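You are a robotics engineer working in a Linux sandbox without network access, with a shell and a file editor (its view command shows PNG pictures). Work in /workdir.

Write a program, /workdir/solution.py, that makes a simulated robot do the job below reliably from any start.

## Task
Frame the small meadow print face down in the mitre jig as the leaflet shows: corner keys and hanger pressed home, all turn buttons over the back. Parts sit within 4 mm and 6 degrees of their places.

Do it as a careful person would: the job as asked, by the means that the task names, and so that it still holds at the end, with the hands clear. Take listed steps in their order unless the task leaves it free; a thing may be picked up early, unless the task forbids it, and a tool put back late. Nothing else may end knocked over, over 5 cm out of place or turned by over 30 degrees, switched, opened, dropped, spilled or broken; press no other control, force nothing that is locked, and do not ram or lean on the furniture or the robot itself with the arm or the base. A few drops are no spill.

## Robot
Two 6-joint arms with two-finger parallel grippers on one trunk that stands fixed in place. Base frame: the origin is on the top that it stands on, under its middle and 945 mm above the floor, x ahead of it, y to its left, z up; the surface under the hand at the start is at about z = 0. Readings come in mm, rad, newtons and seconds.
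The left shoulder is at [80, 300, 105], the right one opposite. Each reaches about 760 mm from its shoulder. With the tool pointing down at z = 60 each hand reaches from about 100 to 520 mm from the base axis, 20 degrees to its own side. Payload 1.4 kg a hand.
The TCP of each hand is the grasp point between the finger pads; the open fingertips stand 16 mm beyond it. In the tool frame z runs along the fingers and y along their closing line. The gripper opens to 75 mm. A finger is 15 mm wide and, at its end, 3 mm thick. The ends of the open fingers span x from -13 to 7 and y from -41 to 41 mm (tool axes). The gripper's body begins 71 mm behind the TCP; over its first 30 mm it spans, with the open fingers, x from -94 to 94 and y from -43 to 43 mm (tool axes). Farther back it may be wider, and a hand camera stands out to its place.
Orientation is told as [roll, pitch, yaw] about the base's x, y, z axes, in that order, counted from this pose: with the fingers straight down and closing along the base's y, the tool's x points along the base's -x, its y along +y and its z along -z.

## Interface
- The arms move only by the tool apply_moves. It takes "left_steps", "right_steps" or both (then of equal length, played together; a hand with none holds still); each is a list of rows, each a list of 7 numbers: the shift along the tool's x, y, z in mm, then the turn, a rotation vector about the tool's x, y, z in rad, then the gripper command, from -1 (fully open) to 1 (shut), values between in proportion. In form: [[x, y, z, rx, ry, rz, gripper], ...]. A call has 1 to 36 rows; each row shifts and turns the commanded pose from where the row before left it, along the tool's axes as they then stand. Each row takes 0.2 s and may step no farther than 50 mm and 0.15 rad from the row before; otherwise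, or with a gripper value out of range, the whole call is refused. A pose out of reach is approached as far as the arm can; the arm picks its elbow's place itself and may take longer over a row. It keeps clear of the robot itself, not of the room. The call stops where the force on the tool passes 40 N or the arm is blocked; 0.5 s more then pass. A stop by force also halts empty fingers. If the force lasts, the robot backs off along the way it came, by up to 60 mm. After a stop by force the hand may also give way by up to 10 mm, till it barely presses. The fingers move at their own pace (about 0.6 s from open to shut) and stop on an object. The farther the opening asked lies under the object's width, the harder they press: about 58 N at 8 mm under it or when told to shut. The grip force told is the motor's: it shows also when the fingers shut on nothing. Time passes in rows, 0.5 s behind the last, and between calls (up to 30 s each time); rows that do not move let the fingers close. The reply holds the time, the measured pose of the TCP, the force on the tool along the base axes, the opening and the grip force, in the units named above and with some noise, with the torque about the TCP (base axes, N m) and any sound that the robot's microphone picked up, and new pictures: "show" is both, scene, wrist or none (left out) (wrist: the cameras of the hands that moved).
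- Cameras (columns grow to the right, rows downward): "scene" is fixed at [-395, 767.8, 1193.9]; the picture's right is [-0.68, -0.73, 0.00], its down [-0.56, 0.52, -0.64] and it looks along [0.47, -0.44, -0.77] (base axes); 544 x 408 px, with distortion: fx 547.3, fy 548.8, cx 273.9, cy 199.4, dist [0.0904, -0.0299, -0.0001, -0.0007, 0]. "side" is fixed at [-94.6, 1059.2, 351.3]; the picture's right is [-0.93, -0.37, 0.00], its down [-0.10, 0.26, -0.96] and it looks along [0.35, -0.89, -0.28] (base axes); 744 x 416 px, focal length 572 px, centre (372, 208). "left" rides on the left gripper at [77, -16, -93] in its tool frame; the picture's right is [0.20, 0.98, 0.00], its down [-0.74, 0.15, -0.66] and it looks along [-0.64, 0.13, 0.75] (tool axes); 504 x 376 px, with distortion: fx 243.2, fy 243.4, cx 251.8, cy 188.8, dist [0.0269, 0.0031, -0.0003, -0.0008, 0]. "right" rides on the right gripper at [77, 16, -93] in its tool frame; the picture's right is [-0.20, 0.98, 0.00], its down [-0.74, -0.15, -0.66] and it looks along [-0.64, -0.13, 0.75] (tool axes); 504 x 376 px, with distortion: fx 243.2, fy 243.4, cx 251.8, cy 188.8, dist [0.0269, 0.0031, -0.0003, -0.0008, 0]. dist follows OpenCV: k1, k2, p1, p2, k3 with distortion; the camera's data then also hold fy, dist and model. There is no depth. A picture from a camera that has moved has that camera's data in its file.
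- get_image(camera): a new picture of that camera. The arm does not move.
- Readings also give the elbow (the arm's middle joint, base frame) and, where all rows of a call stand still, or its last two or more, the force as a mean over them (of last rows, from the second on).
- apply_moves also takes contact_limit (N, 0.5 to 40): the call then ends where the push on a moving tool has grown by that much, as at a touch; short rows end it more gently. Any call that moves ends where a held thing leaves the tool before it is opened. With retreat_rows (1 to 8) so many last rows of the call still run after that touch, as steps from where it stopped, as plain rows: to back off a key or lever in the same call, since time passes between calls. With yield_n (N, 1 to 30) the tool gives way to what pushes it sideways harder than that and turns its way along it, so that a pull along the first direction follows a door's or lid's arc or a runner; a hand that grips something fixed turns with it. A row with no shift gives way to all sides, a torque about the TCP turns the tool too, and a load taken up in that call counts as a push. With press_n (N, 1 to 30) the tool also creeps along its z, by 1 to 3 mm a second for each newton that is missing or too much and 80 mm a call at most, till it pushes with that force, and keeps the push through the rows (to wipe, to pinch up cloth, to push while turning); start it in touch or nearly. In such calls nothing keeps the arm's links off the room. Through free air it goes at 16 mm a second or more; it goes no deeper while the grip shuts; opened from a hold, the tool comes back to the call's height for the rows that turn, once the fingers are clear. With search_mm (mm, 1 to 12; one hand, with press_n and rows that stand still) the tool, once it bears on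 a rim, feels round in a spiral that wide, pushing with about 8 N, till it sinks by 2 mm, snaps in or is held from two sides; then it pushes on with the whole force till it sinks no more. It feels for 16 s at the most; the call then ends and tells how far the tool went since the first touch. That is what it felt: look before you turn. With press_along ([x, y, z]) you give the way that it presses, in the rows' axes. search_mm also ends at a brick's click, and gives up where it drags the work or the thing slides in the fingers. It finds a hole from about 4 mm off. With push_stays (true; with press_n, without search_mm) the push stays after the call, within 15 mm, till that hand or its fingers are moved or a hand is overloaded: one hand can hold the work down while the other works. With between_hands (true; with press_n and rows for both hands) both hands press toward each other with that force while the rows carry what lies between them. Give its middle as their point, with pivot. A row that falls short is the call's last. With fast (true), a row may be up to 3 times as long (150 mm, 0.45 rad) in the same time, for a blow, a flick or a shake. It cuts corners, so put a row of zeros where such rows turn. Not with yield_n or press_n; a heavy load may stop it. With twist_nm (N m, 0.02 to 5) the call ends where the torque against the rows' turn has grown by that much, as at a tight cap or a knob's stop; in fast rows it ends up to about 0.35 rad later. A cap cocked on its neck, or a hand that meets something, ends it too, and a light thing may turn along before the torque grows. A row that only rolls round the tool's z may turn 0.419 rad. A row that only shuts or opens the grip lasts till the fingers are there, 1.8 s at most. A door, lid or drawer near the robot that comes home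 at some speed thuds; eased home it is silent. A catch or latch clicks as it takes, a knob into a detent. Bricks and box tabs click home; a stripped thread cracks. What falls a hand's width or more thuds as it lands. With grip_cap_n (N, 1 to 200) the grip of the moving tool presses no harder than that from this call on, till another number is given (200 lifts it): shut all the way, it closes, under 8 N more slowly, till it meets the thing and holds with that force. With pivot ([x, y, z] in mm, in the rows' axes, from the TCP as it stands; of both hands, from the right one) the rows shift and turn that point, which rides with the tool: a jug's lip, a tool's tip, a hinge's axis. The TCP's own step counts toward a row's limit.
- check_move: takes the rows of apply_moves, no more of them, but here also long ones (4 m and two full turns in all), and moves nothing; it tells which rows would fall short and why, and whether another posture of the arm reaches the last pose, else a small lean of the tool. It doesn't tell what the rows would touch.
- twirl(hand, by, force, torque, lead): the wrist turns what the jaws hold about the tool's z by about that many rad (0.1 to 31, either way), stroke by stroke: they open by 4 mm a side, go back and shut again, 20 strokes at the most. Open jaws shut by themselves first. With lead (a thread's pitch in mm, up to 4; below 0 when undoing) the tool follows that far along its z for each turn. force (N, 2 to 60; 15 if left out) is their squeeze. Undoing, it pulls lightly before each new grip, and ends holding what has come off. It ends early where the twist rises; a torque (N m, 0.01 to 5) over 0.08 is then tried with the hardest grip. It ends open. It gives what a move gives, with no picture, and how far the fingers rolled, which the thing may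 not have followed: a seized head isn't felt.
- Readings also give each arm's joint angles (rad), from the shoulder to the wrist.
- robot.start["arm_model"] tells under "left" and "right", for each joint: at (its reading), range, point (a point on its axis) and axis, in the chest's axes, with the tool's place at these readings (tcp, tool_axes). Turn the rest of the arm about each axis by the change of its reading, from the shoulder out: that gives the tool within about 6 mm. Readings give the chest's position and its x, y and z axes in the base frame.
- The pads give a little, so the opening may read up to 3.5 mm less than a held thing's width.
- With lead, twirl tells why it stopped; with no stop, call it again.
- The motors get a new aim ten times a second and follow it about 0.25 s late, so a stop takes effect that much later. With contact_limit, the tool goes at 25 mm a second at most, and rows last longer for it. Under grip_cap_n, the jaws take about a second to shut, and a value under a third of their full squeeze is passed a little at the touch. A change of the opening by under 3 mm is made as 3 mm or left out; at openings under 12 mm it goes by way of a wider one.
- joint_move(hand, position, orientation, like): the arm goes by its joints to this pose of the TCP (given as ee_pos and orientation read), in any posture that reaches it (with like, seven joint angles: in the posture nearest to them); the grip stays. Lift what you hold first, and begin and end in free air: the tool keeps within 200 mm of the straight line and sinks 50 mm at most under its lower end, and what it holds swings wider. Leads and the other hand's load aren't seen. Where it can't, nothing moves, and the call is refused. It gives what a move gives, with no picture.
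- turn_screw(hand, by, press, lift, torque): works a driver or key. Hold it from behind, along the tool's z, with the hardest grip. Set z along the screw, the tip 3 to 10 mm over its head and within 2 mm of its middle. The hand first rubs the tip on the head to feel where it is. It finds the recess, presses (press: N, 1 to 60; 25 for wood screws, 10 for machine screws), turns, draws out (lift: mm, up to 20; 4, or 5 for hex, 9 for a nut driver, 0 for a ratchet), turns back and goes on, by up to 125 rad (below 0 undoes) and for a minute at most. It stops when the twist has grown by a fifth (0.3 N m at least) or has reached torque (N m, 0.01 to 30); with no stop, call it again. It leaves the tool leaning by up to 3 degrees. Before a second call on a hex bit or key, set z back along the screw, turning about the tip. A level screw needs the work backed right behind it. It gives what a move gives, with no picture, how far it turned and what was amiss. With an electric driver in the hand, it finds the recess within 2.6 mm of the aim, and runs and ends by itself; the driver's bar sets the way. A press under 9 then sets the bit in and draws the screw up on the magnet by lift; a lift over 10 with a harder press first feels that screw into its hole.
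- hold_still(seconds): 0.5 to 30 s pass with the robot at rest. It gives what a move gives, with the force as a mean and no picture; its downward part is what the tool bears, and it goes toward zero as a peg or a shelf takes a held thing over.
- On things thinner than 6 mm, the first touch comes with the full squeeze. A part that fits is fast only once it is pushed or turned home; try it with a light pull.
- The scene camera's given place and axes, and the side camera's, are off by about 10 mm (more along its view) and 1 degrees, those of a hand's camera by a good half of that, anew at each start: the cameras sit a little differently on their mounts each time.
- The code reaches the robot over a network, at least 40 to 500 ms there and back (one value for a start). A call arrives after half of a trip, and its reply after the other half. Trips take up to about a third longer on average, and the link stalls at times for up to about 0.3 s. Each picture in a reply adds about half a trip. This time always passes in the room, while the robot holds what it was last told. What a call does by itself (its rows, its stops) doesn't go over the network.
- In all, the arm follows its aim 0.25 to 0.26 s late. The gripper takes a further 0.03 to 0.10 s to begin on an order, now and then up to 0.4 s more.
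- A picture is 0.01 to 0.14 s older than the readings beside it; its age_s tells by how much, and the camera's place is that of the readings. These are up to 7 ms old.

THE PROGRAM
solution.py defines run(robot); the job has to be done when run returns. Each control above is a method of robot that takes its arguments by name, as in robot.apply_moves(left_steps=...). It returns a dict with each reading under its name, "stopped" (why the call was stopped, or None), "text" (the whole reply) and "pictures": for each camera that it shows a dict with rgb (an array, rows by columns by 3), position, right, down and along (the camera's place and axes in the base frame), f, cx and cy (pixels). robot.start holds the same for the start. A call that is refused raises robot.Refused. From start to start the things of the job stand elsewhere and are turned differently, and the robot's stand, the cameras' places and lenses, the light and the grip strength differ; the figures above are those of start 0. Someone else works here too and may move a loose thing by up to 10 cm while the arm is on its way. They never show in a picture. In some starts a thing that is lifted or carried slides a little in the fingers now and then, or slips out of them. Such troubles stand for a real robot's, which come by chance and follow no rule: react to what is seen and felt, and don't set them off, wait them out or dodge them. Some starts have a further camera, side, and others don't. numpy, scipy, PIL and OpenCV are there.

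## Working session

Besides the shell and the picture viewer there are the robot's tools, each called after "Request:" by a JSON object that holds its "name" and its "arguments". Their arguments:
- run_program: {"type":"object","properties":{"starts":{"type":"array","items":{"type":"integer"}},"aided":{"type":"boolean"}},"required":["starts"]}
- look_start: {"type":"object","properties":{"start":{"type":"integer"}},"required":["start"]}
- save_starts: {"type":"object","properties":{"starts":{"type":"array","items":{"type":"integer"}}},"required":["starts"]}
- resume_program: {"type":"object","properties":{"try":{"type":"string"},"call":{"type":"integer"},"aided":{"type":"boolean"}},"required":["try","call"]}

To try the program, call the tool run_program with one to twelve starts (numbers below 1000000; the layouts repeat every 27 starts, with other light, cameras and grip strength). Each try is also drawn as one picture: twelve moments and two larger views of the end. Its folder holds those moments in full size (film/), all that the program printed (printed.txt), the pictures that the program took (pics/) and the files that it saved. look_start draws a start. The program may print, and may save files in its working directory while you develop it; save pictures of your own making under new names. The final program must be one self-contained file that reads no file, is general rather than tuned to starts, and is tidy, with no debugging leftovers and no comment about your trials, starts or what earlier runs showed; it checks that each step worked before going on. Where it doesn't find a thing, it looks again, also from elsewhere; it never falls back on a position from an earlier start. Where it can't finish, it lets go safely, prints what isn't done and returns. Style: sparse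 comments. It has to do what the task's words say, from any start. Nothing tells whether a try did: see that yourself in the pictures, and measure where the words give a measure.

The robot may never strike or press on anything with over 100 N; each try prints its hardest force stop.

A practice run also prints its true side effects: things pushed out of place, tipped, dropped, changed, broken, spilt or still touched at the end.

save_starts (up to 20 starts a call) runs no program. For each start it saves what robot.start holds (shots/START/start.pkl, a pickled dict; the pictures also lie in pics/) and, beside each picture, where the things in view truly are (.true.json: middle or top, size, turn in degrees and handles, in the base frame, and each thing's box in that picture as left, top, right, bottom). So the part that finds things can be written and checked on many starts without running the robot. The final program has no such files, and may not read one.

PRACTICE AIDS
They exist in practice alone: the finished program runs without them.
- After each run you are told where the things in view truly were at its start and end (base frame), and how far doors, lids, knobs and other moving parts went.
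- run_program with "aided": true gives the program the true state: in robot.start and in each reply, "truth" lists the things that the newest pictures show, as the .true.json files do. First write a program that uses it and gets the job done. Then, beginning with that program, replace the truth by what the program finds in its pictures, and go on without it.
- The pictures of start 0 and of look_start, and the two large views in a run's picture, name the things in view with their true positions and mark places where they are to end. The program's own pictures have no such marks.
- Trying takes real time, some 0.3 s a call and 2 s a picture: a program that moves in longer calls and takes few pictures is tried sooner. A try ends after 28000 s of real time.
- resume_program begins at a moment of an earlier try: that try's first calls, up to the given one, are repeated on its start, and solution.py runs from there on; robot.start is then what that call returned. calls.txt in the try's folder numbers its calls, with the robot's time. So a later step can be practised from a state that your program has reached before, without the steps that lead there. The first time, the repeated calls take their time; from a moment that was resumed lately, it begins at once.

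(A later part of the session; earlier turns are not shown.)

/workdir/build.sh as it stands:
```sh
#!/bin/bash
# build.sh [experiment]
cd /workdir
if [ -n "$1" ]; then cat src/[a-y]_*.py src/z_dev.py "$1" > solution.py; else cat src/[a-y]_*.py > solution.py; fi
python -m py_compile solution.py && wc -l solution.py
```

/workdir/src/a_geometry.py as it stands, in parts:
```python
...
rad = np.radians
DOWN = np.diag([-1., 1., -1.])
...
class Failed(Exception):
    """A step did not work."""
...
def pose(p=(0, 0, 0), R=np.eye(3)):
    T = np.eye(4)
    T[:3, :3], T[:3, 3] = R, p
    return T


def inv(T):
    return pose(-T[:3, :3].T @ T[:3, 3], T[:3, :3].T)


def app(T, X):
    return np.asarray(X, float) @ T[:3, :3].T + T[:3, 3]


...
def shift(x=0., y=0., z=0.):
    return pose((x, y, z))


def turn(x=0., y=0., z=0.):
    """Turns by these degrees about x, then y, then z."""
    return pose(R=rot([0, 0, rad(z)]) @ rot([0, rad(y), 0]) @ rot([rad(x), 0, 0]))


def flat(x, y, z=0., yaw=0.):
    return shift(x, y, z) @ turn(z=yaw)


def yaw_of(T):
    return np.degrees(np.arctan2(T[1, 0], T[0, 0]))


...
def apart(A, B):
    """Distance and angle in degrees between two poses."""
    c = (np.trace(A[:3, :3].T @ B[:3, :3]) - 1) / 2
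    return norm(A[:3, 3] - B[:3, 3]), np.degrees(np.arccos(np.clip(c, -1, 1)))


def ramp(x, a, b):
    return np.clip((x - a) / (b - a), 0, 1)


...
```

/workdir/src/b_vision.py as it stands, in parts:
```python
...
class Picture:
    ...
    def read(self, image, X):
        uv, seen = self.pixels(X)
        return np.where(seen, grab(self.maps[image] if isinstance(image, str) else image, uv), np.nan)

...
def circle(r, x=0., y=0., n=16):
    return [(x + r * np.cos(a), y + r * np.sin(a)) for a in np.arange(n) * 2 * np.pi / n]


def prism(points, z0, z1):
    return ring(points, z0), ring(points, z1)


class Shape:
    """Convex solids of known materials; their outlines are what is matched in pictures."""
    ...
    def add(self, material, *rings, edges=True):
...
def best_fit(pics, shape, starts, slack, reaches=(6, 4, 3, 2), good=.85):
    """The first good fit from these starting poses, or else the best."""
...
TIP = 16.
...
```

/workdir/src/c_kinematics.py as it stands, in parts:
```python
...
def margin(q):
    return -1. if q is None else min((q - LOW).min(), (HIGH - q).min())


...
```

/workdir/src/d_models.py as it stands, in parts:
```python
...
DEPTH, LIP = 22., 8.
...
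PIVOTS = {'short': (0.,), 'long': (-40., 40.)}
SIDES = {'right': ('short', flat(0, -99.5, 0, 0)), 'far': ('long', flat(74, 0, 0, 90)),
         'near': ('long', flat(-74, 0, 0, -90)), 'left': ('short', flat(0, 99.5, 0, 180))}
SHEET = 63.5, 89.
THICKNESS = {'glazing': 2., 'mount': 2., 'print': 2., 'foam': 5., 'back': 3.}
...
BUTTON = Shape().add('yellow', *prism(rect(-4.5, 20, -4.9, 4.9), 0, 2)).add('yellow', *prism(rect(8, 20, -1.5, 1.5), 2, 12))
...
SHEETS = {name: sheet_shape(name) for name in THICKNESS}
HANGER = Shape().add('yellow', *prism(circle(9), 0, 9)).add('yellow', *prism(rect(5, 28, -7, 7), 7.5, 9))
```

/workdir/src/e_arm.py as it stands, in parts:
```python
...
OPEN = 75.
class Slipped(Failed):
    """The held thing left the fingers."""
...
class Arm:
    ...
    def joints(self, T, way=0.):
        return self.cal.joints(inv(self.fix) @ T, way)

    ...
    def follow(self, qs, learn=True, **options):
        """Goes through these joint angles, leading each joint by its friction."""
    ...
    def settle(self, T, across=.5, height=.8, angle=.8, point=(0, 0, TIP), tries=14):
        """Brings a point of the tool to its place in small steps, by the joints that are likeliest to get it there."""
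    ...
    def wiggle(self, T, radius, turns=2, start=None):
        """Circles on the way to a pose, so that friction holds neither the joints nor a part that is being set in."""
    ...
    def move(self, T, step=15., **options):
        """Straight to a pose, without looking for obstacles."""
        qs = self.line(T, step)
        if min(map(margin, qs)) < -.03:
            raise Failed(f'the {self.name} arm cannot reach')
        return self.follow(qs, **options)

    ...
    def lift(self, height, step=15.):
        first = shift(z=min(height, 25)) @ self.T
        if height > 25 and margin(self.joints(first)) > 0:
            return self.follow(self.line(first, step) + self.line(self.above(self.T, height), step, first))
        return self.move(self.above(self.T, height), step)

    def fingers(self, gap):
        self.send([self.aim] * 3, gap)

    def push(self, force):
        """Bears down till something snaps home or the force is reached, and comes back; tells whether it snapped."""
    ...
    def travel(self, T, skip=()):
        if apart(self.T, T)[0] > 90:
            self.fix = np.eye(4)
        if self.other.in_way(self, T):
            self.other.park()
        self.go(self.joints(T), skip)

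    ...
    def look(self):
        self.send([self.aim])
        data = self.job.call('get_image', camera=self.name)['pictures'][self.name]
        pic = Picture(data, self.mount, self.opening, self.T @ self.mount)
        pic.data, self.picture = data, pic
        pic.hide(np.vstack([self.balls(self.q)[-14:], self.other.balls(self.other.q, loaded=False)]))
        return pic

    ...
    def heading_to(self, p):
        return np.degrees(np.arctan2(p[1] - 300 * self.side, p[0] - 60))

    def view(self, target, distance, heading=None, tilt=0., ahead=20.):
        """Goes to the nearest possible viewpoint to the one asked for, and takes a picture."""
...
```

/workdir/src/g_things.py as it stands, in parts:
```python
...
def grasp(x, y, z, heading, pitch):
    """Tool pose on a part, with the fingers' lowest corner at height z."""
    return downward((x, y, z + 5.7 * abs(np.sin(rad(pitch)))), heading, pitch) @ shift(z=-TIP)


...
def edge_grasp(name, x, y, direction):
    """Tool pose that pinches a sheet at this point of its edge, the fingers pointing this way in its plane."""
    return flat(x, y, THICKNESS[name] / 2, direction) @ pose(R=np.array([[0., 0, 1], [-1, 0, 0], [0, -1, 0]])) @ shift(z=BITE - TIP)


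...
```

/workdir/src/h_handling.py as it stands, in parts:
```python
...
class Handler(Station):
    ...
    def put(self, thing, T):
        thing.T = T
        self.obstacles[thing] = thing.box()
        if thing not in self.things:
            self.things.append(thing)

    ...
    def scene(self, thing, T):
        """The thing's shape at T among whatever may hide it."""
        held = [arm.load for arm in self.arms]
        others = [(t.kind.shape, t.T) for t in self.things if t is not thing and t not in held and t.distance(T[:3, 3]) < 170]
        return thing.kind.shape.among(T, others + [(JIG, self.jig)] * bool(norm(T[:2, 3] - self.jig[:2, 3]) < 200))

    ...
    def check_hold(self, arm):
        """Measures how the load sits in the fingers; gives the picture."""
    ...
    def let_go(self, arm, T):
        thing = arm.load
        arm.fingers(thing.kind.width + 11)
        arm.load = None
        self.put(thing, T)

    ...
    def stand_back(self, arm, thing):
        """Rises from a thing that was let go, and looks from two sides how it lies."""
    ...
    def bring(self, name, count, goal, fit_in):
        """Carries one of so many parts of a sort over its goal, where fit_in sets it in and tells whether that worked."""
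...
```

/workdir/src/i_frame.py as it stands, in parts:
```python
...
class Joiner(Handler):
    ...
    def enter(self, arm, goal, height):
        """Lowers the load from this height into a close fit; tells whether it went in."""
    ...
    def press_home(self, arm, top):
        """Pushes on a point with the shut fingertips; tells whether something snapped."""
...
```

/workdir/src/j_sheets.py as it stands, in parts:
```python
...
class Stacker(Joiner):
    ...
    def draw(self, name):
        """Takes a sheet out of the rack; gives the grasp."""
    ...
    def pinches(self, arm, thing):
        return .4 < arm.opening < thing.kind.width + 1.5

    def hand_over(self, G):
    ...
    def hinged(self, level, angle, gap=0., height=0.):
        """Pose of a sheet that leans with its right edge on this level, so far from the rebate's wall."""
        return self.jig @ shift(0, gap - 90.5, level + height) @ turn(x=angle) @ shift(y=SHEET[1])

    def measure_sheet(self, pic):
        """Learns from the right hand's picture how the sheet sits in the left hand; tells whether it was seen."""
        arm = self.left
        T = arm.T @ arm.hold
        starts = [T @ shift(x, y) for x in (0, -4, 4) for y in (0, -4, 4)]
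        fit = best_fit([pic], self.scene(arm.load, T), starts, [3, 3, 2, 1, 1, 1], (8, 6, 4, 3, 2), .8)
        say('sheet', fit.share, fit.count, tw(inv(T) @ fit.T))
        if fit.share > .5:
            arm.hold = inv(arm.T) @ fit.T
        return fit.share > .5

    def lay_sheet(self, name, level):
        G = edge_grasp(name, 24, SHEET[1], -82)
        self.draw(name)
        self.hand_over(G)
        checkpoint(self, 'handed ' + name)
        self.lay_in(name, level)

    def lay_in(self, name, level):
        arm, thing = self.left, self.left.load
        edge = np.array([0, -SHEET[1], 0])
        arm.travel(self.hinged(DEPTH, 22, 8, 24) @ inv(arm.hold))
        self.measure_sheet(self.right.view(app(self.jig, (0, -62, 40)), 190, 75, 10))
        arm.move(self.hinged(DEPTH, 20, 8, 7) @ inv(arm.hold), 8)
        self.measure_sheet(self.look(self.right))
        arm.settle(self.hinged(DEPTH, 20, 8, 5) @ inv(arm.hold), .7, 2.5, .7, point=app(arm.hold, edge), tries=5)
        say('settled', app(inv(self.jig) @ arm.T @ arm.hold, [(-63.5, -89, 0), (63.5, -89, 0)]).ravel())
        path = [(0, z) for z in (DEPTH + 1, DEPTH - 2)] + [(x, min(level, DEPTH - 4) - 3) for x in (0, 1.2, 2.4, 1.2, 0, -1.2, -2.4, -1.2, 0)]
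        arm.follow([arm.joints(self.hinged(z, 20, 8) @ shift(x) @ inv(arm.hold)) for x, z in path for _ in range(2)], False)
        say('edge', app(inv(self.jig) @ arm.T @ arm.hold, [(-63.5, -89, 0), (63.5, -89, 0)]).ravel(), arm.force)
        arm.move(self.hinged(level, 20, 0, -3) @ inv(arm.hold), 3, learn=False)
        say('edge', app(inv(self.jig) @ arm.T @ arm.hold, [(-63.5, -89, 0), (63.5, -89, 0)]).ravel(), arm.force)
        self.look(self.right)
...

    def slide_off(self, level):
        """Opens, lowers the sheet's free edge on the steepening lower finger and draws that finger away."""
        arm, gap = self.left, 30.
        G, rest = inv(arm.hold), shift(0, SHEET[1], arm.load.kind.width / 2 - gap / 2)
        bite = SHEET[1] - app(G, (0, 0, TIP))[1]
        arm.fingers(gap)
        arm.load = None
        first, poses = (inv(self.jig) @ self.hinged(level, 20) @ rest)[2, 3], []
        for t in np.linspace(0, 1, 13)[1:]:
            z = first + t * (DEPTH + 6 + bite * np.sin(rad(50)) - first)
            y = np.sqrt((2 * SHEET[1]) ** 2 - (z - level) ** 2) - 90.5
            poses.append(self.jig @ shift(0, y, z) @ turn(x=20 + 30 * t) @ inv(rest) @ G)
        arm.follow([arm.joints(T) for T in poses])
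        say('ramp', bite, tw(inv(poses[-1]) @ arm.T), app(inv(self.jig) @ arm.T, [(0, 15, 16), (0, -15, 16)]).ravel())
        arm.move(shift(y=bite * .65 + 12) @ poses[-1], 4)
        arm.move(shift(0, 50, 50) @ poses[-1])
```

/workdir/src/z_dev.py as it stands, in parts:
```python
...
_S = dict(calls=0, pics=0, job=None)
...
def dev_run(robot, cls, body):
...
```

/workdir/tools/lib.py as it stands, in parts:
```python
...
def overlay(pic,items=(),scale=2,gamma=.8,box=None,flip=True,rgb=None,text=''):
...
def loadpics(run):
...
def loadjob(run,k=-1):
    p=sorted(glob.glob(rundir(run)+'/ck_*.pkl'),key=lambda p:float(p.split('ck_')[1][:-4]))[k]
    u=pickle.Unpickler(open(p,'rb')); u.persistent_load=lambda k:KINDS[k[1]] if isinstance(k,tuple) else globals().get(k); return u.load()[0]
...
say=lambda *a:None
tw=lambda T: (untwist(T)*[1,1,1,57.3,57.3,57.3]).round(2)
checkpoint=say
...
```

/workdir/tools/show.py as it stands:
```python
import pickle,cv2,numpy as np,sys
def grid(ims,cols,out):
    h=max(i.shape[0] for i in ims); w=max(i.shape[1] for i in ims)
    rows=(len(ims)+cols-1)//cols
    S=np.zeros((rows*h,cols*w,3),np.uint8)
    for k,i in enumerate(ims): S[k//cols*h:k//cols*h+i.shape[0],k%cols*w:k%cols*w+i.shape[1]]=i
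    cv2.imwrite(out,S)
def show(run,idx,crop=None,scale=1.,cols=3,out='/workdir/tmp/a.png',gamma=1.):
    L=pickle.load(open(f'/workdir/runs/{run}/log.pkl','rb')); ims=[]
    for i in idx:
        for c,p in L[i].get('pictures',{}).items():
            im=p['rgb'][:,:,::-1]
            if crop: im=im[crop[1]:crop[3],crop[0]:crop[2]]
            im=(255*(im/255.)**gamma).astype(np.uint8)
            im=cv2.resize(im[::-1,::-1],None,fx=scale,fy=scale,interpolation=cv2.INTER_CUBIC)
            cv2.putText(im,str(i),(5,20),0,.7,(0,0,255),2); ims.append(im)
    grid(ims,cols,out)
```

View /workdir/tmp/a.png

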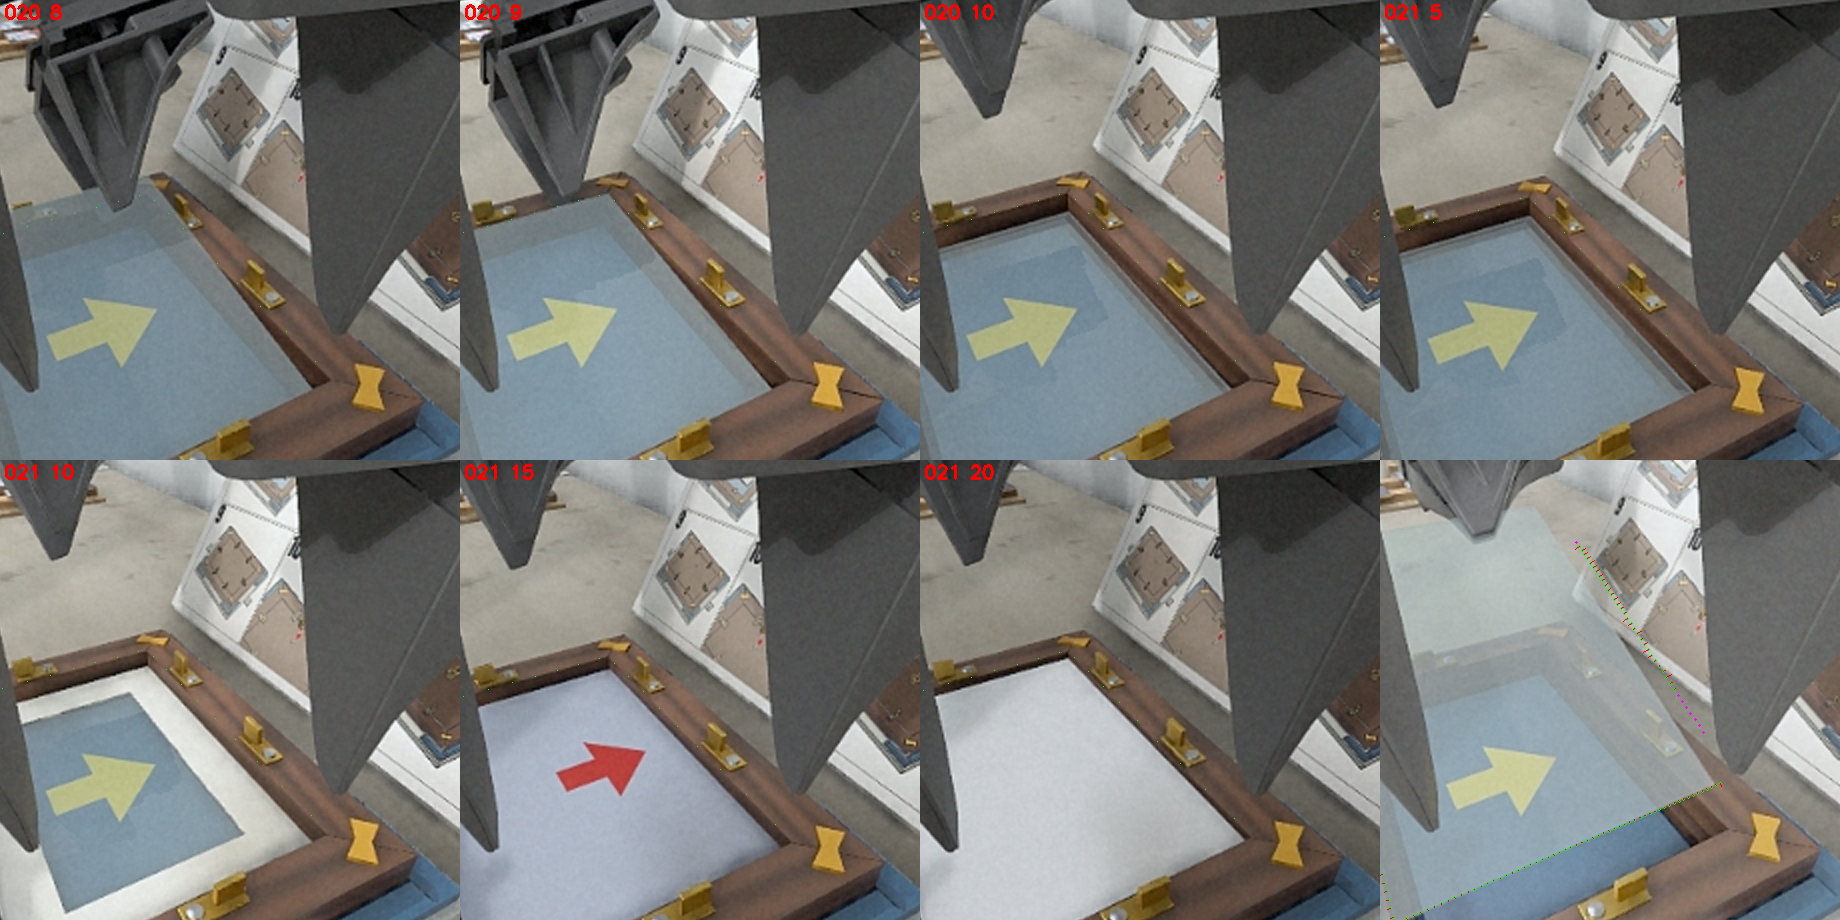

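```bash
cd /workdir; python - <<'E'
s=open('src/j_sheets.py').read()
a=s.index("    def measure_sheet"); b=s.index("    def slide_off")
s=s[:a]+'''    def measure_sheet(self, pic):
        """Learns from the right hand's picture how the sheet sits in the left hand; tells whether it was seen."""
        arm = self.left
        if not self.pinches(arm, arm.load):
            raise Slipped(f'the {arm.load.kind.name} slipped out')
        T = arm.T @ arm.hold
        starts = [T @ shift(x, y) for y in (0, -4, 4) for x in (0, -4, 4)]
        fit = best_fit([pic], self.scene(arm.load, T), starts, [3, 3, 1.5, .7, .7, 1], (8, 6, 4, 3, 2), .92)
        say('sheet', fit.share, fit.count, tw(inv(T) @ fit.T))
        if fit.share > .5:
            arm.hold = inv(arm.T) @ fit.T
        return fit.share > .5

    def lower_edge(self, level):
        """Sets the sheet's right edge down inside the rebate."""
        arm, corners = self.left, [(x, -SHEET[1], 0) for x in (-SHEET[0], SHEET[0])]
        arm.travel(self.hinged(DEPTH, 22, 8, 24) @ inv(arm.hold))
        self.measure_sheet(self.right.view(app(self.jig, (0, -50, 40)), 205, 95, 10))
        for _ in range(5):
            arm.move(self.hinged(DEPTH, 20, 6, 7) @ inv(arm.hold), 8)
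            self.measure_sheet(self.look(self.right))
            for z, height in (DEPTH + 3, 2), (DEPTH - 3, 1.2), (level, 2):
                arm.settle(self.hinged(z, 20, 6) @ inv(arm.hold), .7, height, .7, app(arm.hold, np.mean(corners, 0)), 4)
                say('settled', app(inv(self.jig) @ arm.T @ arm.hold, corners).ravel())
            seen = self.measure_sheet(self.look(self.right))
            x, y, z = app(inv(self.jig) @ arm.T @ arm.hold, corners).T
            say('edge', x, y, z, arm.force)
            if seen and abs(x.mean()) < 1.5 and z.max() < max(level + 2, DEPTH - 4):
                return y.mean() + 90.5
        raise Failed(f'the {arm.load.kind.name} does not enter the frame')

'''+s[b:]
a=s.index("    def slide_off")
s=s[:a]+'''    def slide_off(self, level, distance):
        """Opens, slides the sheet this far to the wall, lowers it on the steepening lower finger and draws that away."""
        arm, gap = self.left, 30.
        G, rest = inv(arm.hold), shift(0, SHEET[1], arm.load.kind.width / 2 - gap / 2)
        bite = SHEET[1] - app(G, (0, 0, TIP))[1] + 2
        arm.fingers(gap)
        arm.load = None
        first, poses = (inv(self.jig) @ self.hinged(level, 20) @ rest)[2, 3], []
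        for t in np.linspace(0, 1, 16)[1:]:
            z = first + ramp(t, .2, 1) * (DEPTH + 5 + bite * np.sin(rad(50)) - first)
            y = np.sqrt((2 * SHEET[1]) ** 2 - (z - level) ** 2) - 93.5 + (distance + 3) * ramp(t, .2, 0)
            poses.append(self.jig @ shift(0, y, z) @ turn(x=20 + 30 * ramp(t, .2, 1)) @ inv(rest) @ G)
        arm.follow([arm.joints(T) for T in poses])
        say('ramp', bite, tw(inv(poses[-1]) @ arm.T), app(inv(self.jig) @ arm.T, [(0, 15, 16), (0, -15, 16)]).ravel())
        arm.move(shift(y=bite * .65 + 15) @ poses[-1], 4)
        arm.move(shift(0, 55, 50) @ poses[-1])

    def post(self, pic):
        """Fit of the post on the back, taken to lie flush in the frame."""
        starts = [self.jig @ shift(POST_AT + x, y, DEPTH) for x in (0, 5, -5) for y in (0, 5, -5)]
        fit = best_fit([pic], POST, starts, [5, 5, 0, 0, 0, 0], (8, 5, 3, 2))
        say('post', fit.share, fit.count, tw(inv(starts[0]) @ fit.T))
        return fit.T if fit.share > .6 else None

    def lies_flat(self, name, pic):
        """A sheet that is in leaves the rebate's edges bare; the back, as brown as they, is judged by its post."""
        if name == 'back':
            T = self.post(pic)
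            return T is not None and abs(app(inv(self.jig) @ T, (-POST_AT, 0, 0))[:2]).max() < 2.6
        edges = [(x, 90.5, 21) for x in range(-56, 57, 8)] + [(x, y, DEPTH) for x in (-66.2, 66.2) for y in range(-80, 81, 10)]
        bare = pic.read('solid', app(self.jig, edges))
        say('bare', (bare < .15).sum(), (bare >= .15).sum(), np.sort(bare)[:6])
        return (bare < .15).sum() < 3 and (bare >= .15).sum() > 20

    def rub(self, name, level, radius):
        """Drags a sheet round with the shut fingertips, so that it drops off the rim."""
        at = app(self.jig, (0, 76, level) if name == 'mount' else (-15, 0, level + THICKNESS[name]))
        tools = [(arm, grasp(*at, arm.heading_to(at), pitch)) for pitch in (0, 15, 30) for arm in self.arms]
        arm, tool = next((arm, T) for arm, T in tools if min(margin(arm.joints(shift(z=z) @ T)) for z in (0, 50)) > .08)
        arm.gap = 0
        arm.travel(shift(z=50) @ tool)
        arm.move(shift(z=-4) @ tool, 8)
        arm.wiggle(shift(z=-6) @ tool, radius)
        say('rubbed', tw(inv(tool) @ arm.T), arm.force)
        arm.move(shift(z=50) @ tool)

    def seat(self, name, level):
        pic = self.look(self.right)
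        for radius, heading in (10, 80), (14, 60), (20, 95):
            if self.lies_flat(name, pic):
                return
            self.rub(name, level, radius)
            pic = self.right.view(app(self.jig, (0, 0, DEPTH)), 220, heading, 10, 25)
        if not self.lies_flat(name, pic):
            raise Failed(f'the {name} does not lie flat in the frame')

    def lay_sheet(self, name, level):
        self.draw(name)
        self.hand_over(edge_grasp(name, 24, SHEET[1], -82))
        checkpoint(self, 'handed ' + name)
        self.lay_in(name, level)

    def lay_in(self, name, level):
        thing = self.left.load
        self.slide_off(level, self.lower_edge(level))
        self.put(thing, self.jig @ shift(z=level))
        thing.placed = True
        self.seat(name, level)

    def lay_sheets(self):
        level = LIP
        for name, thickness in THICKNESS.items():
            self.lay_sheet(name, level)
            level += thickness


'''
open('src/j_sheets.py','w').write(s)
s=open('src/d_models.py').read()
s=s.replace("HANGER = Shape()","POST, POST_AT = Shape().add('metal', *prism(circle(3.87), 4.9, 5)), 22.\nHANGER = Shape()")
open('src/d_models.py','w').write(s)
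open('src/k_finish.py','w').write('''# ---------------------------------------------------------------- buttons and hanger

class Framer(Stacker):
    """Closes the back and mounts the hanger."""

    def find_button(self, pic, pivot, expected):
        """A button's pivot and its angle from the moulding, or None if the picture does not show it."""
        starts = [pivot @ turn(z=a) for a in sorted(range(0, 111, 15), key=lambda a: abs(a - expected))]
        fit = best_fit([pic], BUTTON, starts, [1, 1, .3, 0, 0, 12], (5, 3, 2, 2))
        say('button', fit.share, fit.count, tw(inv(pivot) @ fit.T))
        if fit.share > .6 and fit.count > 15:
            angle = yaw_of(inv(pivot) @ fit.T)
            return fit.T @ turn(z=-angle), angle

    def sweep(self, pivot, angle):
        """The arm and the grip on a button's tab that turn it farthest towards square, with the angle reached."""
        options, angles = [], np.linspace(angle, 90, 13)
        for arm, heading, pitch in itertools.product(self.arms, (0, 180), (0, 12, -12, 25)):
            G = grasp(14, 0, 4, heading, pitch)
            spare = np.minimum.accumulate([min(margin(arm.joints(shift(z=z) @ pivot @ turn(z=a) @ G)) for z in (0, 35)) for a in angles])
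            n = (spare > .05).sum()
            if n > 3:
                options.append((n - abs(pitch) / 20 + min(spare[n - 1], .3), arm, G, angles[n - 1]))
        if not options:
            raise Failed('a turn button is out of reach')
        return max(options, key=lambda option: option[0])[1:]

    def turn_button(self, pivot):
        angle, seen = 0., False
        for _ in range(6):
            arm, G, end = self.sweep(pivot, angle)
            arm.gap = OPEN
            arm.travel(shift(z=32) @ pivot @ turn(z=angle) @ G)
            found = self.find_button(self.look(arm), pivot, angle) or self.find_button(arm.view(pivot[:3, 3], 150), pivot, angle)
            if not found:
                continue
            (at, now), expected = found, angle
            angle = now
            if abs(angle - 90) < 4:
                return
            if abs(angle - expected) > 8 or apart(arm.T, shift(z=32) @ pivot @ turn(z=angle) @ G)[0] > 12:
                continue
            tool = at @ turn(z=angle) @ G
            arm.gap = 16
            arm.move(shift(z=13) @ tool)
            arm.settle(shift(z=13) @ tool, 1.5, 3, 1.5, tries=3)
            arm.move(tool, 5)
            arm.settle(tool, 1, 1, 1.5, tries=4)
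            arm.fingers(0)
            say('tab', arm.name, arm.opening, angle, end, tw(inv(tool) @ arm.T), arm.force)
            if 1 < arm.opening < 5:
                arm.follow([arm.joints(at @ turn(z=a) @ G) for a in np.linspace(angle, end, int(abs(end - angle) / 5) + 2)], False)
                arm.settle(at @ turn(z=end) @ G, 2, 2, 1.2, tries=3)
                say('turned', arm.opening, tw(inv(at @ turn(z=end) @ G) @ arm.T), arm.force)
                angle = end
            arm.fingers(16)
            arm.move(shift(z=32) @ at @ turn(z=angle) @ G)
        raise Failed('a turn button could not be turned')

    def turn_buttons(self):
        for name, slot in SIDES.values():
            for x in PIVOTS[name]:
                self.turn_button(self.jig @ slot @ shift(x, 2, DEPTH))

    def press_hanger(self, arm, goal, pic):
        thing = arm.load
        for _ in range(4):
            T = self.post(pic)
            if T is not None:
                goal = pose(T[:3, 3], goal[:3, :3])
            if self.enter(arm, goal, 6):
                break
            arm.lift(35)
            pic = self.check_hold(arm)
        else:
            raise Failed('the hanger does not go onto its post')
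        snapped = arm.push(25)
        self.let_go(arm, goal)
        snapped = snapped or self.press_home(arm, app(goal, (0, 0, 10)))
        self.stand_back(arm, thing)
        say('hanger', snapped, tw(inv(goal) @ thing.T))
        return True

    def mount_hanger(self):
        self.bring('hanger', 1, self.jig @ shift(POST_AT, 0, DEPTH), self.press_hanger)


''')
E
cat > tmp/v.py <<'E'
exec(open('tools/lib.py').read())
job=loadjob('021_start10'); job.__class__=Framer
for Jy in 115,-85:
    J=flat(300,Jy,12)
    for n,(name,slot) in SIDES.items():
        for x in PIVOTS[name]:
            pv=J@slot@shift(x,2,DEPTH); arm,G,end=job.sweep(pv,0.); print(Jy,n,x,arm.name,end,tw(G@pose(R=DOWN)).round(0))
E
python tmp/v.py
cat > dev/x6.py <<'E'
def body(job):
    _S['most'] = 70
    job.__class__ = Framer
    job.right.view(app(job.jig, (0, -50, 40)), 205, 95, 10)
    job.seat('back', 19.)
    checkpoint(job, 'seated')
    job.turn_buttons()
    checkpoint(job, 'buttons')
    job.mount_hanger()
def run(robot): dev_run(robot, Framer, body)
E
./build.sh dev/x6.py; grep -n hold_still runs/021_start10/calls.txt | tail -3
```

```text
115 right 0.0 right 90.0 [ 11.   0.  21.   0. -12.   0.]
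115 far -40.0 left 90.0 [ 14.   0.  20.   0.   0. 180.]
115 far 40.0 left 90.0 [ 14.   0.  20.   0.   0. 180.]
115 near -40.0 left 90.0 [14.  0. 20.  0.  0.  0.]
115 near 40.0 left 90.0 [14.  0. 20.  0.  0.  0.]
115 left 0.0 left 90.0 [ 14.   0.  20.   0.   0. 180.]
-85 right 0.0 right 90.0 [14.  0. 20.  0.  0.  0.]
-85 far -40.0 right 90.0 [ 14.   0.  20.   0.   0. 180.]
-85 far 40.0 left 90.0 [ 17.  -0.  21.  19.  -0. 179.]
-85 near -40.0 left 90.0 [ 11.   0.  21.   0. -12.   0.]
-85 near 40.0 right 90.0 [17.  0. 21.  0. 12.  0.]
-85 left 0.0 right 90.0 [ 17.  -0.  21.  19.  -0. 179.]
1897 solution.py
547:547 881.0 s hold_still
590:590 966.2 s hold_still
614:614 1006.6 s hold_still
```

Request:
{"name": "resume_program", "arguments": {"try": "021_start10", "call": 614, "aided": true}}

```text
start 10: the program ran to its end; ended at 1329 s after 190 calls; force stops 0; side effects: kf hanger is still touched; picture: runs/022_start10/film.png
truly, at the start (base frame, mm): long walnut moulding middle [299.0, 358.0, 11.0], turned 2.0 degrees; short walnut moulding middle [367.0, 502.0, 11.0], turned 1.0 degrees; long walnut moulding middle [466.0, 614.0, 11.0], turned -147.0 degrees; short walnut moulding middle [386.0, 427.0, 11.0], turned 1.0 degrees; acrylic glazing middle [468.0, -203.0, 70.0], turned 0.0 degrees; window mount middle [468.0, -273.0, 70.0], turned 1.0 degrees; small meadow print middle [468.0, -167.0, 70.0], turned 0.0 degrees; foam filler sheet middle [468.0, -240.0, 70.0], turned 0.0 degrees; hardboard back middle [469.0, -314.0, 70.0], turned 1.0 degrees; dovetail key middle [132.0, 68.0, 8.0], turned -35.0 degrees; dovetail key middle [381.0, -386.0, 8.0], turned -65.0 degrees; dovetail key middle [226.0, -284.0, 8.0], turned -92.0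 degrees; second turn button middle [348.0, 362.0, 26.0], turned to 0.0 degrees (shut 0.0, open 110.0); slotted sheet holder middle [468.0, -240.0, 13.0], turned -89.0 degrees; sixth turn button middle [396.0, 430.0, 26.0], turned to 0.0 degrees (shut 0.0, open 110.0); first turn button middle [270.0, 359.0, 26.0], turned to 0.0 degrees (shut 0.0, open 110.0)
truly, at the end (base frame, mm): long walnut moulding middle [375.0, 115.0, 23.0], turned 90.0 degrees; short walnut moulding middle [300.0, 215.0, 23.0], turned 180.0 degrees; long walnut moulding middle [226.0, 115.0, 23.0], turned -90.0 degrees; short walnut moulding middle [300.0, 15.0, 23.0], turned 0.0 degrees; acrylic glazing middle [301.0, 114.0, 21.0], turned -90.0 degrees; window mount middle [301.0, 114.0, 23.0], turned -90.0 degrees; small meadow print middle [302.0, 114.0, 25.0], turned -90.0 degrees; foam filler sheet middle [302.0, 117.0, 28.0], turned -90.0 degrees; hardboard back middle [302.0, 117.0, 35.0], turned -90.0 degrees; dovetail key middle [375.0, 15.0, 28.0], turned 89.0 degrees; dovetail key middle [375.0, 215.0, 28.0], turned 180.0 degrees; press-on hanger middle [336.0, 121.0, 79.0], turned -93.0 degrees; second turn button middle [362.0, 154.0, 38.0], turned to 89.7 degrees (shut 0.0, open 110.0); first turn button middle [362.0, 75.0, 38.0], turned to 90.0 degrees (shut 0.0, open 110.0); third turn button middle [300.0, 203.0, 38.0], turned to 90.0 degrees (shut 0.0, open 110.0); sixth turn button middle [300.0, 27.0, 38.0], turned to 89.6 degrees (shut 0.0, open 110.0)
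truly, parts that move: second turn button turns from 0 (shut) to 110 (open) degrees: 0 at the start, 0 to 89.7 on the way, 89.7 at the end; sixth turn button turns from 0 (shut) to 110 (open) degrees: 0 at the start, 0 to 89.6 on the way, 89.6 at the end; first turn button turns from 0 (shut) to 110 (open) degrees: 0 at the start, 0 to 90 on the way, 90 at the end; fifth turn button turns from 0 (shut) to 110 (open) degrees: 0 at the start, 0 to 89.8 on the way, 89.8 at the end; third turn button turns from 0 (shut) to 110 (open) degrees: 0 at the start, 0 to 90 on the way, 90 at the end; fourth turn button turns from 0 (shut) to 110 (open) degrees: 0 at the start, 0 to 89.7 on the way, 89.7 at the end
<run_path>.Failed: the hanger does not go onto its post
```

```bash
cd /workdir; grep -v "anchor\|^  " runs/022_start10/log.txt | cut -c1-160; cat > tmp/v.py <<'E'
exec(open('tools/lib.py').read())
P=loadpics('022_start10'); K=list(P.keys()); print(K)
grid([overlay(P[i],scale=1.8,text=i,box=[60,0,440,330]) for i in [2,4,5]+K[-3:]],3,'tmp/a.png')
E
rm -f tmp/a.png; python tmp/v.py
```

```text
[615 p0] restored /workdir/runs/021_start10/ck_1006.6.pkl
[620 p2] post 1.0 32 [4.43 1.38 0.   0.   0.   0.  ]
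[624 p2] rubbed [-5.07 -0.9   2.3   0.61 -0.77  0.15] [ 3.8 -3.4  3.3]
[629 p3] post 1.0 32 [ 1.32 -2.36  0.    0.    0.    0.  ]
[630 p3] CHECKPOINT seated t 1035.8
[633 p4] button 0.95 41 [ 0.96 -0.89 -0.    0.    0.    0.26]
[637 p4] tab right 1.8 0.26 90.0 [ 0.41  0.7  -0.3   0.04  0.12 -0.03] [-0.6 -0.8  2. ]
[638 p4] turned 1.8 [-0.33  0.2  -0.17  0.15 -0.39  0.26] [3.6 4.  0.7]
[644 p5] button 0.87 27 [ 0.19 -0.84  0.04  0.    0.   88.22]
[647 p6] button 0.91 29 [-0.32 -0.22  0.02  0.    0.   -0.39]
[655 p6] tab left 1.8 -0.39 90.0 [ 0.15  0.6  -0.75 -0.32 -0.1  -0.7 ] [ 3.  -3.  -1.6]
[656 p6] turned 1.8 [ 0.09 -0.53 -0.96 -0.04 -0.16  0.23] [0.2 0.7 0.2]
[661 p7] button 0.93 38 [ 0.02 -0.36  0.01  0.    0.   90.11]
[664 p8] button 0.86 31 [-1.31  0.34  0.06  0.    0.    0.14]
[667 p8] tab left 1.8 0.14 90.0 [-0.1   0.51  0.79 -0.04 -0.01 -0.53] [-1.1  0.7  0.9]
[668 p8] turned 1.8 [-0.19  0.09  0.68 -0.09  0.16  0.3 ] [ 3.1 -1.2 -1.3]
[673 p9] button 0.93 38 [-0.85 -0.64  0.01  0.    0.   90.19]
[676 p10] button 0.89 33 [ 1.01 -0.36  0.03  0.    0.   -0.34]
[681 p10] tab left 1.8 -0.34 90.0 [ 0.    0.09  0.44 -0.01  0.05 -0.43] [ 0.3 -1.3  0.2]
[682 p10] turned 1.8 [-0.13 -0.38  0.34 -0.15 -0.15  0.3 ] [ 2.5 -1.8  0.3]
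[687 p11] button 0.95 35 [ 0.96  0.   -0.03  0.    0.   89.08]
[690 p12] button 0.92 34 [ 0.93  0.21  0.03  0.    0.   -0.05]
[698 p12] tab left 1.8 -0.05 90.0 [ 0.15  0.22 -1.53 -0.39 -0.33 -0.22] [-1.5  1.4  0.7]
[699 p12] turned 1.8 [-0.45 -0.32 -1.45  0.22 -0.41  0.24] [ 3.7 -2.5  1.4]
[704 p13] button 0.92 35 [ 0.19 -0.19 -0.05  0.    0.   89.56]
[707 p14] button 0.95 39 [-0.38  0.04  0.02  0.    0.    0.45]
[710 p14] tab left 1.8 0.45 90.0 [ 0.36 -0.14  1.11 -0.05  0.46  0.1 ] [-0.8  0.3  2.5]
[711 p14] turned 1.8 [0.26 0.79 0.85 0.04 0.02 0.12] [ 0.4  0.1 -2.9]
[716 p15] button 0.92 34 [ 0.09 -0.1  -0.02  0.    0.   89.27]
[717 p15] CHECKPOINT buttons t 1174.7
[717 p15] plan hanger [369.61 -80.67   0.  ] 12.47 right 5 [240.34 -84.83   0.  ] -159.94 False
[720 p16] refit 0.41 19 [-0.61  1.28 -0.23  0.05 -0.05  7.42]
[720 p16] TROUBLE the hanger is gone
[723 p17] plan hanger [353.68 -67.22   0.  ] 4.88 left 1 [322.14 115.25  34.  ] 0.06 True
[727 p18] refit 0.59 29 [ 2.03  2.36 -0.26  0.02  0.04 -3.77]
[730 p19] refit 0.45 22 [-1.09 -0.28  0.42  0.03 -0.03  0.98]
[730 p19] TROUBLE the hanger is gone
[734 p20] plan hanger [368.42 -82.53   0.  ] 11.58 right 2 [322.14 115.25  34.  ] 0.06 True
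[737 p21] refit 0.55 28 [ -0.82  -0.13   0.42   0.05  -0.03 -13.69]
[737 p21] TROUBLE the hanger is gone
[740 p22] plan hanger [369.98 -82.53   0.  ] 12.44 right 5 [240.34 -84.83   0.  ] -159.94 False
[743 p23] refit 0.81 38 [  1.73  -0.43   1.18  -0.01   0.11 -15.73]
[743 p23] plan hanger [368.84 -81.15   0.59] 8.09 right 2 [322.14 115.25  34.  ] 0.06 True
[746 p24] refit 0.61 30 [-3.05  1.38  0.05 -0.01 -0.01  2.57]
[749 p25] refit 0.69 31 [ 1.72 -1.31  0.22 -0.01  0.01  1.24]
[753 p25] grip 16.8 [ 0.32  0.28  0.99 -0.04 -0.17  0.35]
[757 p26] hold 0.79 11 [ 0.73 -0.03 -1.07  0.01 11.96  0.02]
[757 p26] post 1.0 32 [-1.42 -1.12  0.    0.    0.    0.  ]
[761 p26] offset [-0.38 -0.07 -0.63  0.08  0.26 -0.27] [ 0.1 -1.   0.9]
[762 p26] offset [-0.14  0.78  5.72  0.15 -0.64  0.18] [-1.4 -1.5  3.3]
[763 p26] offset [ 0.16  1.54  5.89  0.8  -0.9   0.12] [-1.  -3.1  1.1]
[764 p26] offset [ 1.    3.29  6.01  1.31 -1.08  0.11] [-2.1 -3.   1.5]
[764 p26] offset [ 1.    3.29  6.01  1.31 -1.08  0.11] [-2.1 -3.   1.5]
[767 p27] hold 0.71 10 [-0.11 -0.01  0.04  0.01  0.18  0.01]
[767 p27] post 0.94 30 [-0.88  1.35  0.    0.    0.    0.  ]
[772 p27] offset [-0.11 -0.37 -0.8   0.23 -0.03 -0.39] [ 0.8  1.4 -1.2]
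[773 p27] offset [ 0.99 -0.53  5.55 -0.14 -0.86 -0.14] [1.4 5.4 8.2]
[774 p27] offset [ 1.35  0.53  5.99  0.65 -1.23 -0.11] [0.1 0.  2.7]
[775 p27] offset [ 1.44  1.55  6.13  0.85 -1.22 -0.07] [-1.   0.2  2. ]
[775 p27] offset [ 1.44  1.55  6.13  0.85 -1.22 -0.07] [-1.   0.2  2. ]
[778 p28] hold 0.86 12 [-0.18  0.    0.04  0.02  0.14  0.01]
[778 p28] post 1.0 32 [0.75 1.73 0.   0.   0.   0.  ]
[788 p28] offset [-0.16  0.1  -0.88 -0.06  0.2   0.73] [ 1.5  4.2 -0.3]
[789 p28] offset [ 0.47  0.08  5.95 -0.01 -0.29  0.2 ] [1.8 4.4 8.6]
[790 p28] offset [ 0.56  0.86  6.04  0.85 -0.64  0.12] [-0.8 -2.2  2.2]
[791 p28] offset [ 1.02  1.59  6.19  1.02 -0.72 -0.  ] [-1.8 -4.1  0.7]
[791 p28] offset [ 1.02  1.59  6.19  1.02 -0.72 -0.  ] [-1.8 -4.1  0.7]
[794 p29] hold 0.86 12 [ 0.07  0.03  0.23 -0.    0.22 -0.01]
[794 p29] post 1.0 32 [0.73 1.94 0.   0.   0.   0.  ]
[799 p29] offset [ 0.13  0.15 -0.05 -0.19  0.02  0.93] [ 0.3  1.4 -1.7]
[800 p29] offset [ 1.19  0.9   5.75  0.33 -0.28  0.04] [ 0.  -0.6  4.7]
[801 p29] offset [ 1.22  1.28  5.74  0.88 -0.53  0.1 ] [-1.2 -2.7  2. ]
[802 p29] offset [ 1.2   2.62  6.12  1.12 -0.64  0.18] [1.5 1.5 1.3]
[802 p29] offset [ 1.2   2.62  6.12  1.12 -0.64  0.18] [1.5 1.5 1.3]
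[805 p30] hold 0.87 13 [ 1.36  0.01 -2.13  0.01  1.33  0.01]
[805 p30] Traceback (most recent call last):
<run_path>.Failed: the hanger does not go onto its post

[805 p30] END real 269.44 cpu 17.5
[1, 2, 3, 4, 5, 6, 7, 8, 9, 10, 11, 12, 13, 14, 15, 16, 17, 18, 19, 20, 21, 22, 23, 24, 25, 26, 27, 28, 29, 30]
```

View /workdir/tmp/a.png

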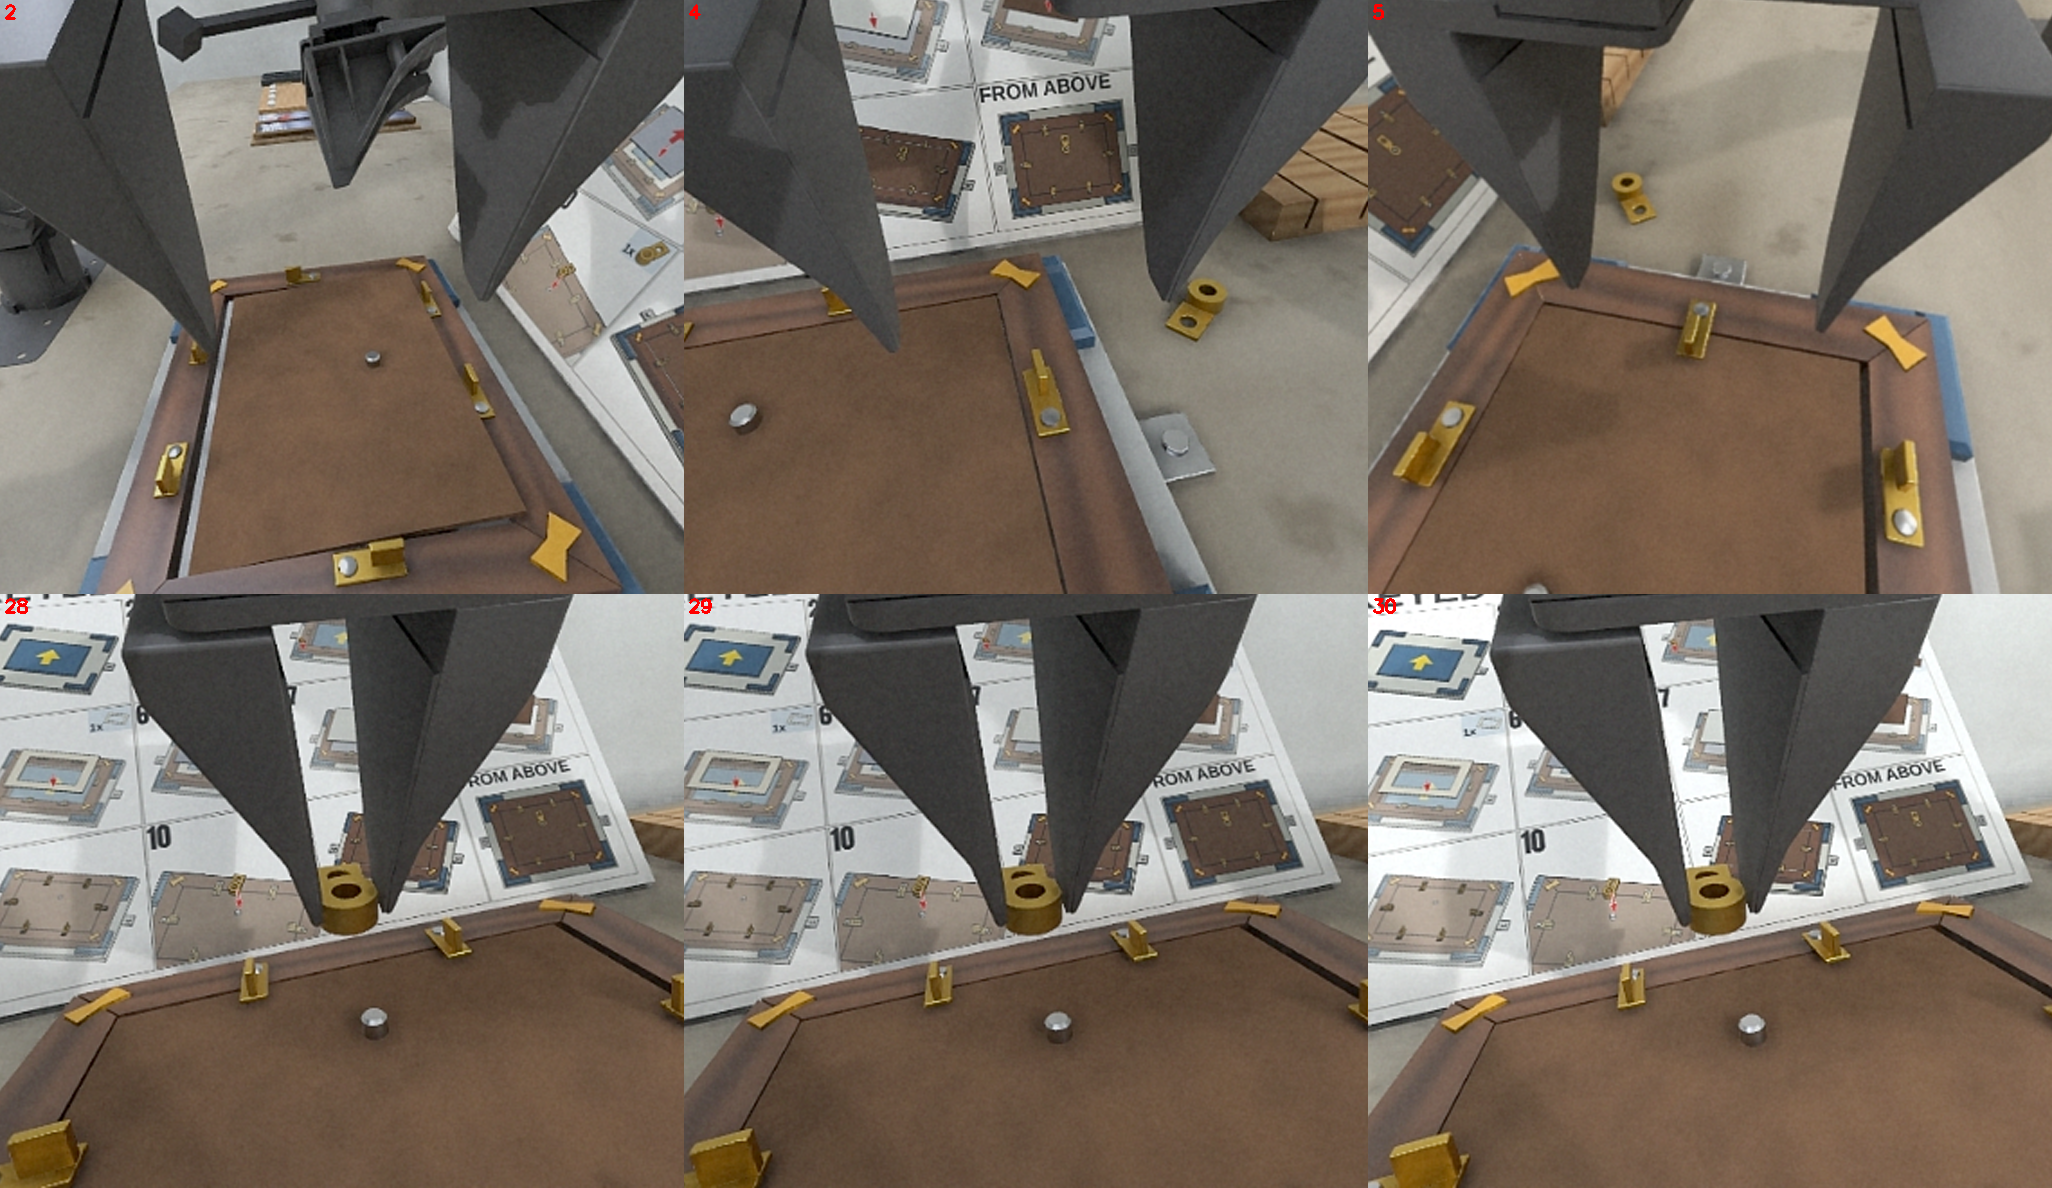

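```bash
cd /workdir; cat > tmp/v.py <<'E'
exec(open('tools/lib.py').read())
P=loadpics('022_start10')
c=np.array([363,-74,5.])
ims=[overlay(P[i],scale=7,box=(c,32),text=i) for i in (4,5,16,18,19,21,23,25)]
p=P[28]; ims.append(overlay(p,scale=7,box=(app(p.T@inv(p.mount),(0,0,14)),32)))
grid(ims,3,'tmp/a.png')
E
rm -f tmp/a.png; python tmp/v.py; python - <<'E'
import json,glob
for s in 10,1,3:
  for f in glob.glob(f'/workdir/shots/{s}/pics/*.true.json'):
    t=json.load(open(f)); t=t if isinstance(t,list) else t['things']
    for x in t:
        if 'hanger' in x['name']: print(s,x)
E
```

```text
1 {'name': 'press-on hanger', 'centre': [350.0, -568.0, 5.0], 'size': [18.0, 37.0, 9.0], 'yaw': -145.0, 'tilt': 0, 'foot_top_z': [0.0, 9.0], 'box': [460, 149, 467, 154]}
1 {'name': 'press-on hanger', 'centre': [350.0, -568.0, 5.0], 'size': [18.0, 37.0, 9.0], 'yaw': -145.0, 'tilt': 0, 'foot_top_z': [0.0, 9.0]}
1 {'name': 'press-on hanger', 'centre': [350.0, -568.0, 5.0], 'size': [18.0, 37.0, 9.0], 'yaw': -145.0, 'tilt': 0, 'foot_top_z': [0.0, 9.0], 'box': [299, 205, 321, 222]}
1 {'name': 'press-on hanger', 'centre': [350.0, -568.0, 5.0], 'size': [18.0, 37.0, 9.0], 'yaw': -145.0, 'tilt': 0, 'foot_top_z': [0.0, 9.0]}
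3 {'name': 'press-on hanger', 'centre': [152.0, -269.0, 5.0], 'size': [18.0, 37.0, 9.0], 'yaw': -74.0, 'tilt': 0, 'foot_top_z': [0.0, 9.0]}
3 {'name': 'press-on hanger', 'centre': [152.0, -269.0, 5.0], 'size': [18.0, 37.0, 9.0], 'yaw': -74.0, 'tilt': 0, 'foot_top_z': [0.0, 9.0], 'box': [194, 298, 211, 306]}
3 {'name': 'press-on hanger', 'centre': [152.0, -269.0, 5.0], 'size': [18.0, 37.0, 9.0], 'yaw': -74.0, 'tilt': 0, 'foot_top_z': [0.0, 9.0]}
3 {'name': 'press-on hanger', 'centre': [152.0, -269.0, 5.0], 'size': [18.0, 37.0, 9.0], 'yaw': -74.0, 'tilt': 0, 'foot_top_z': [0.0, 9.0]}
```

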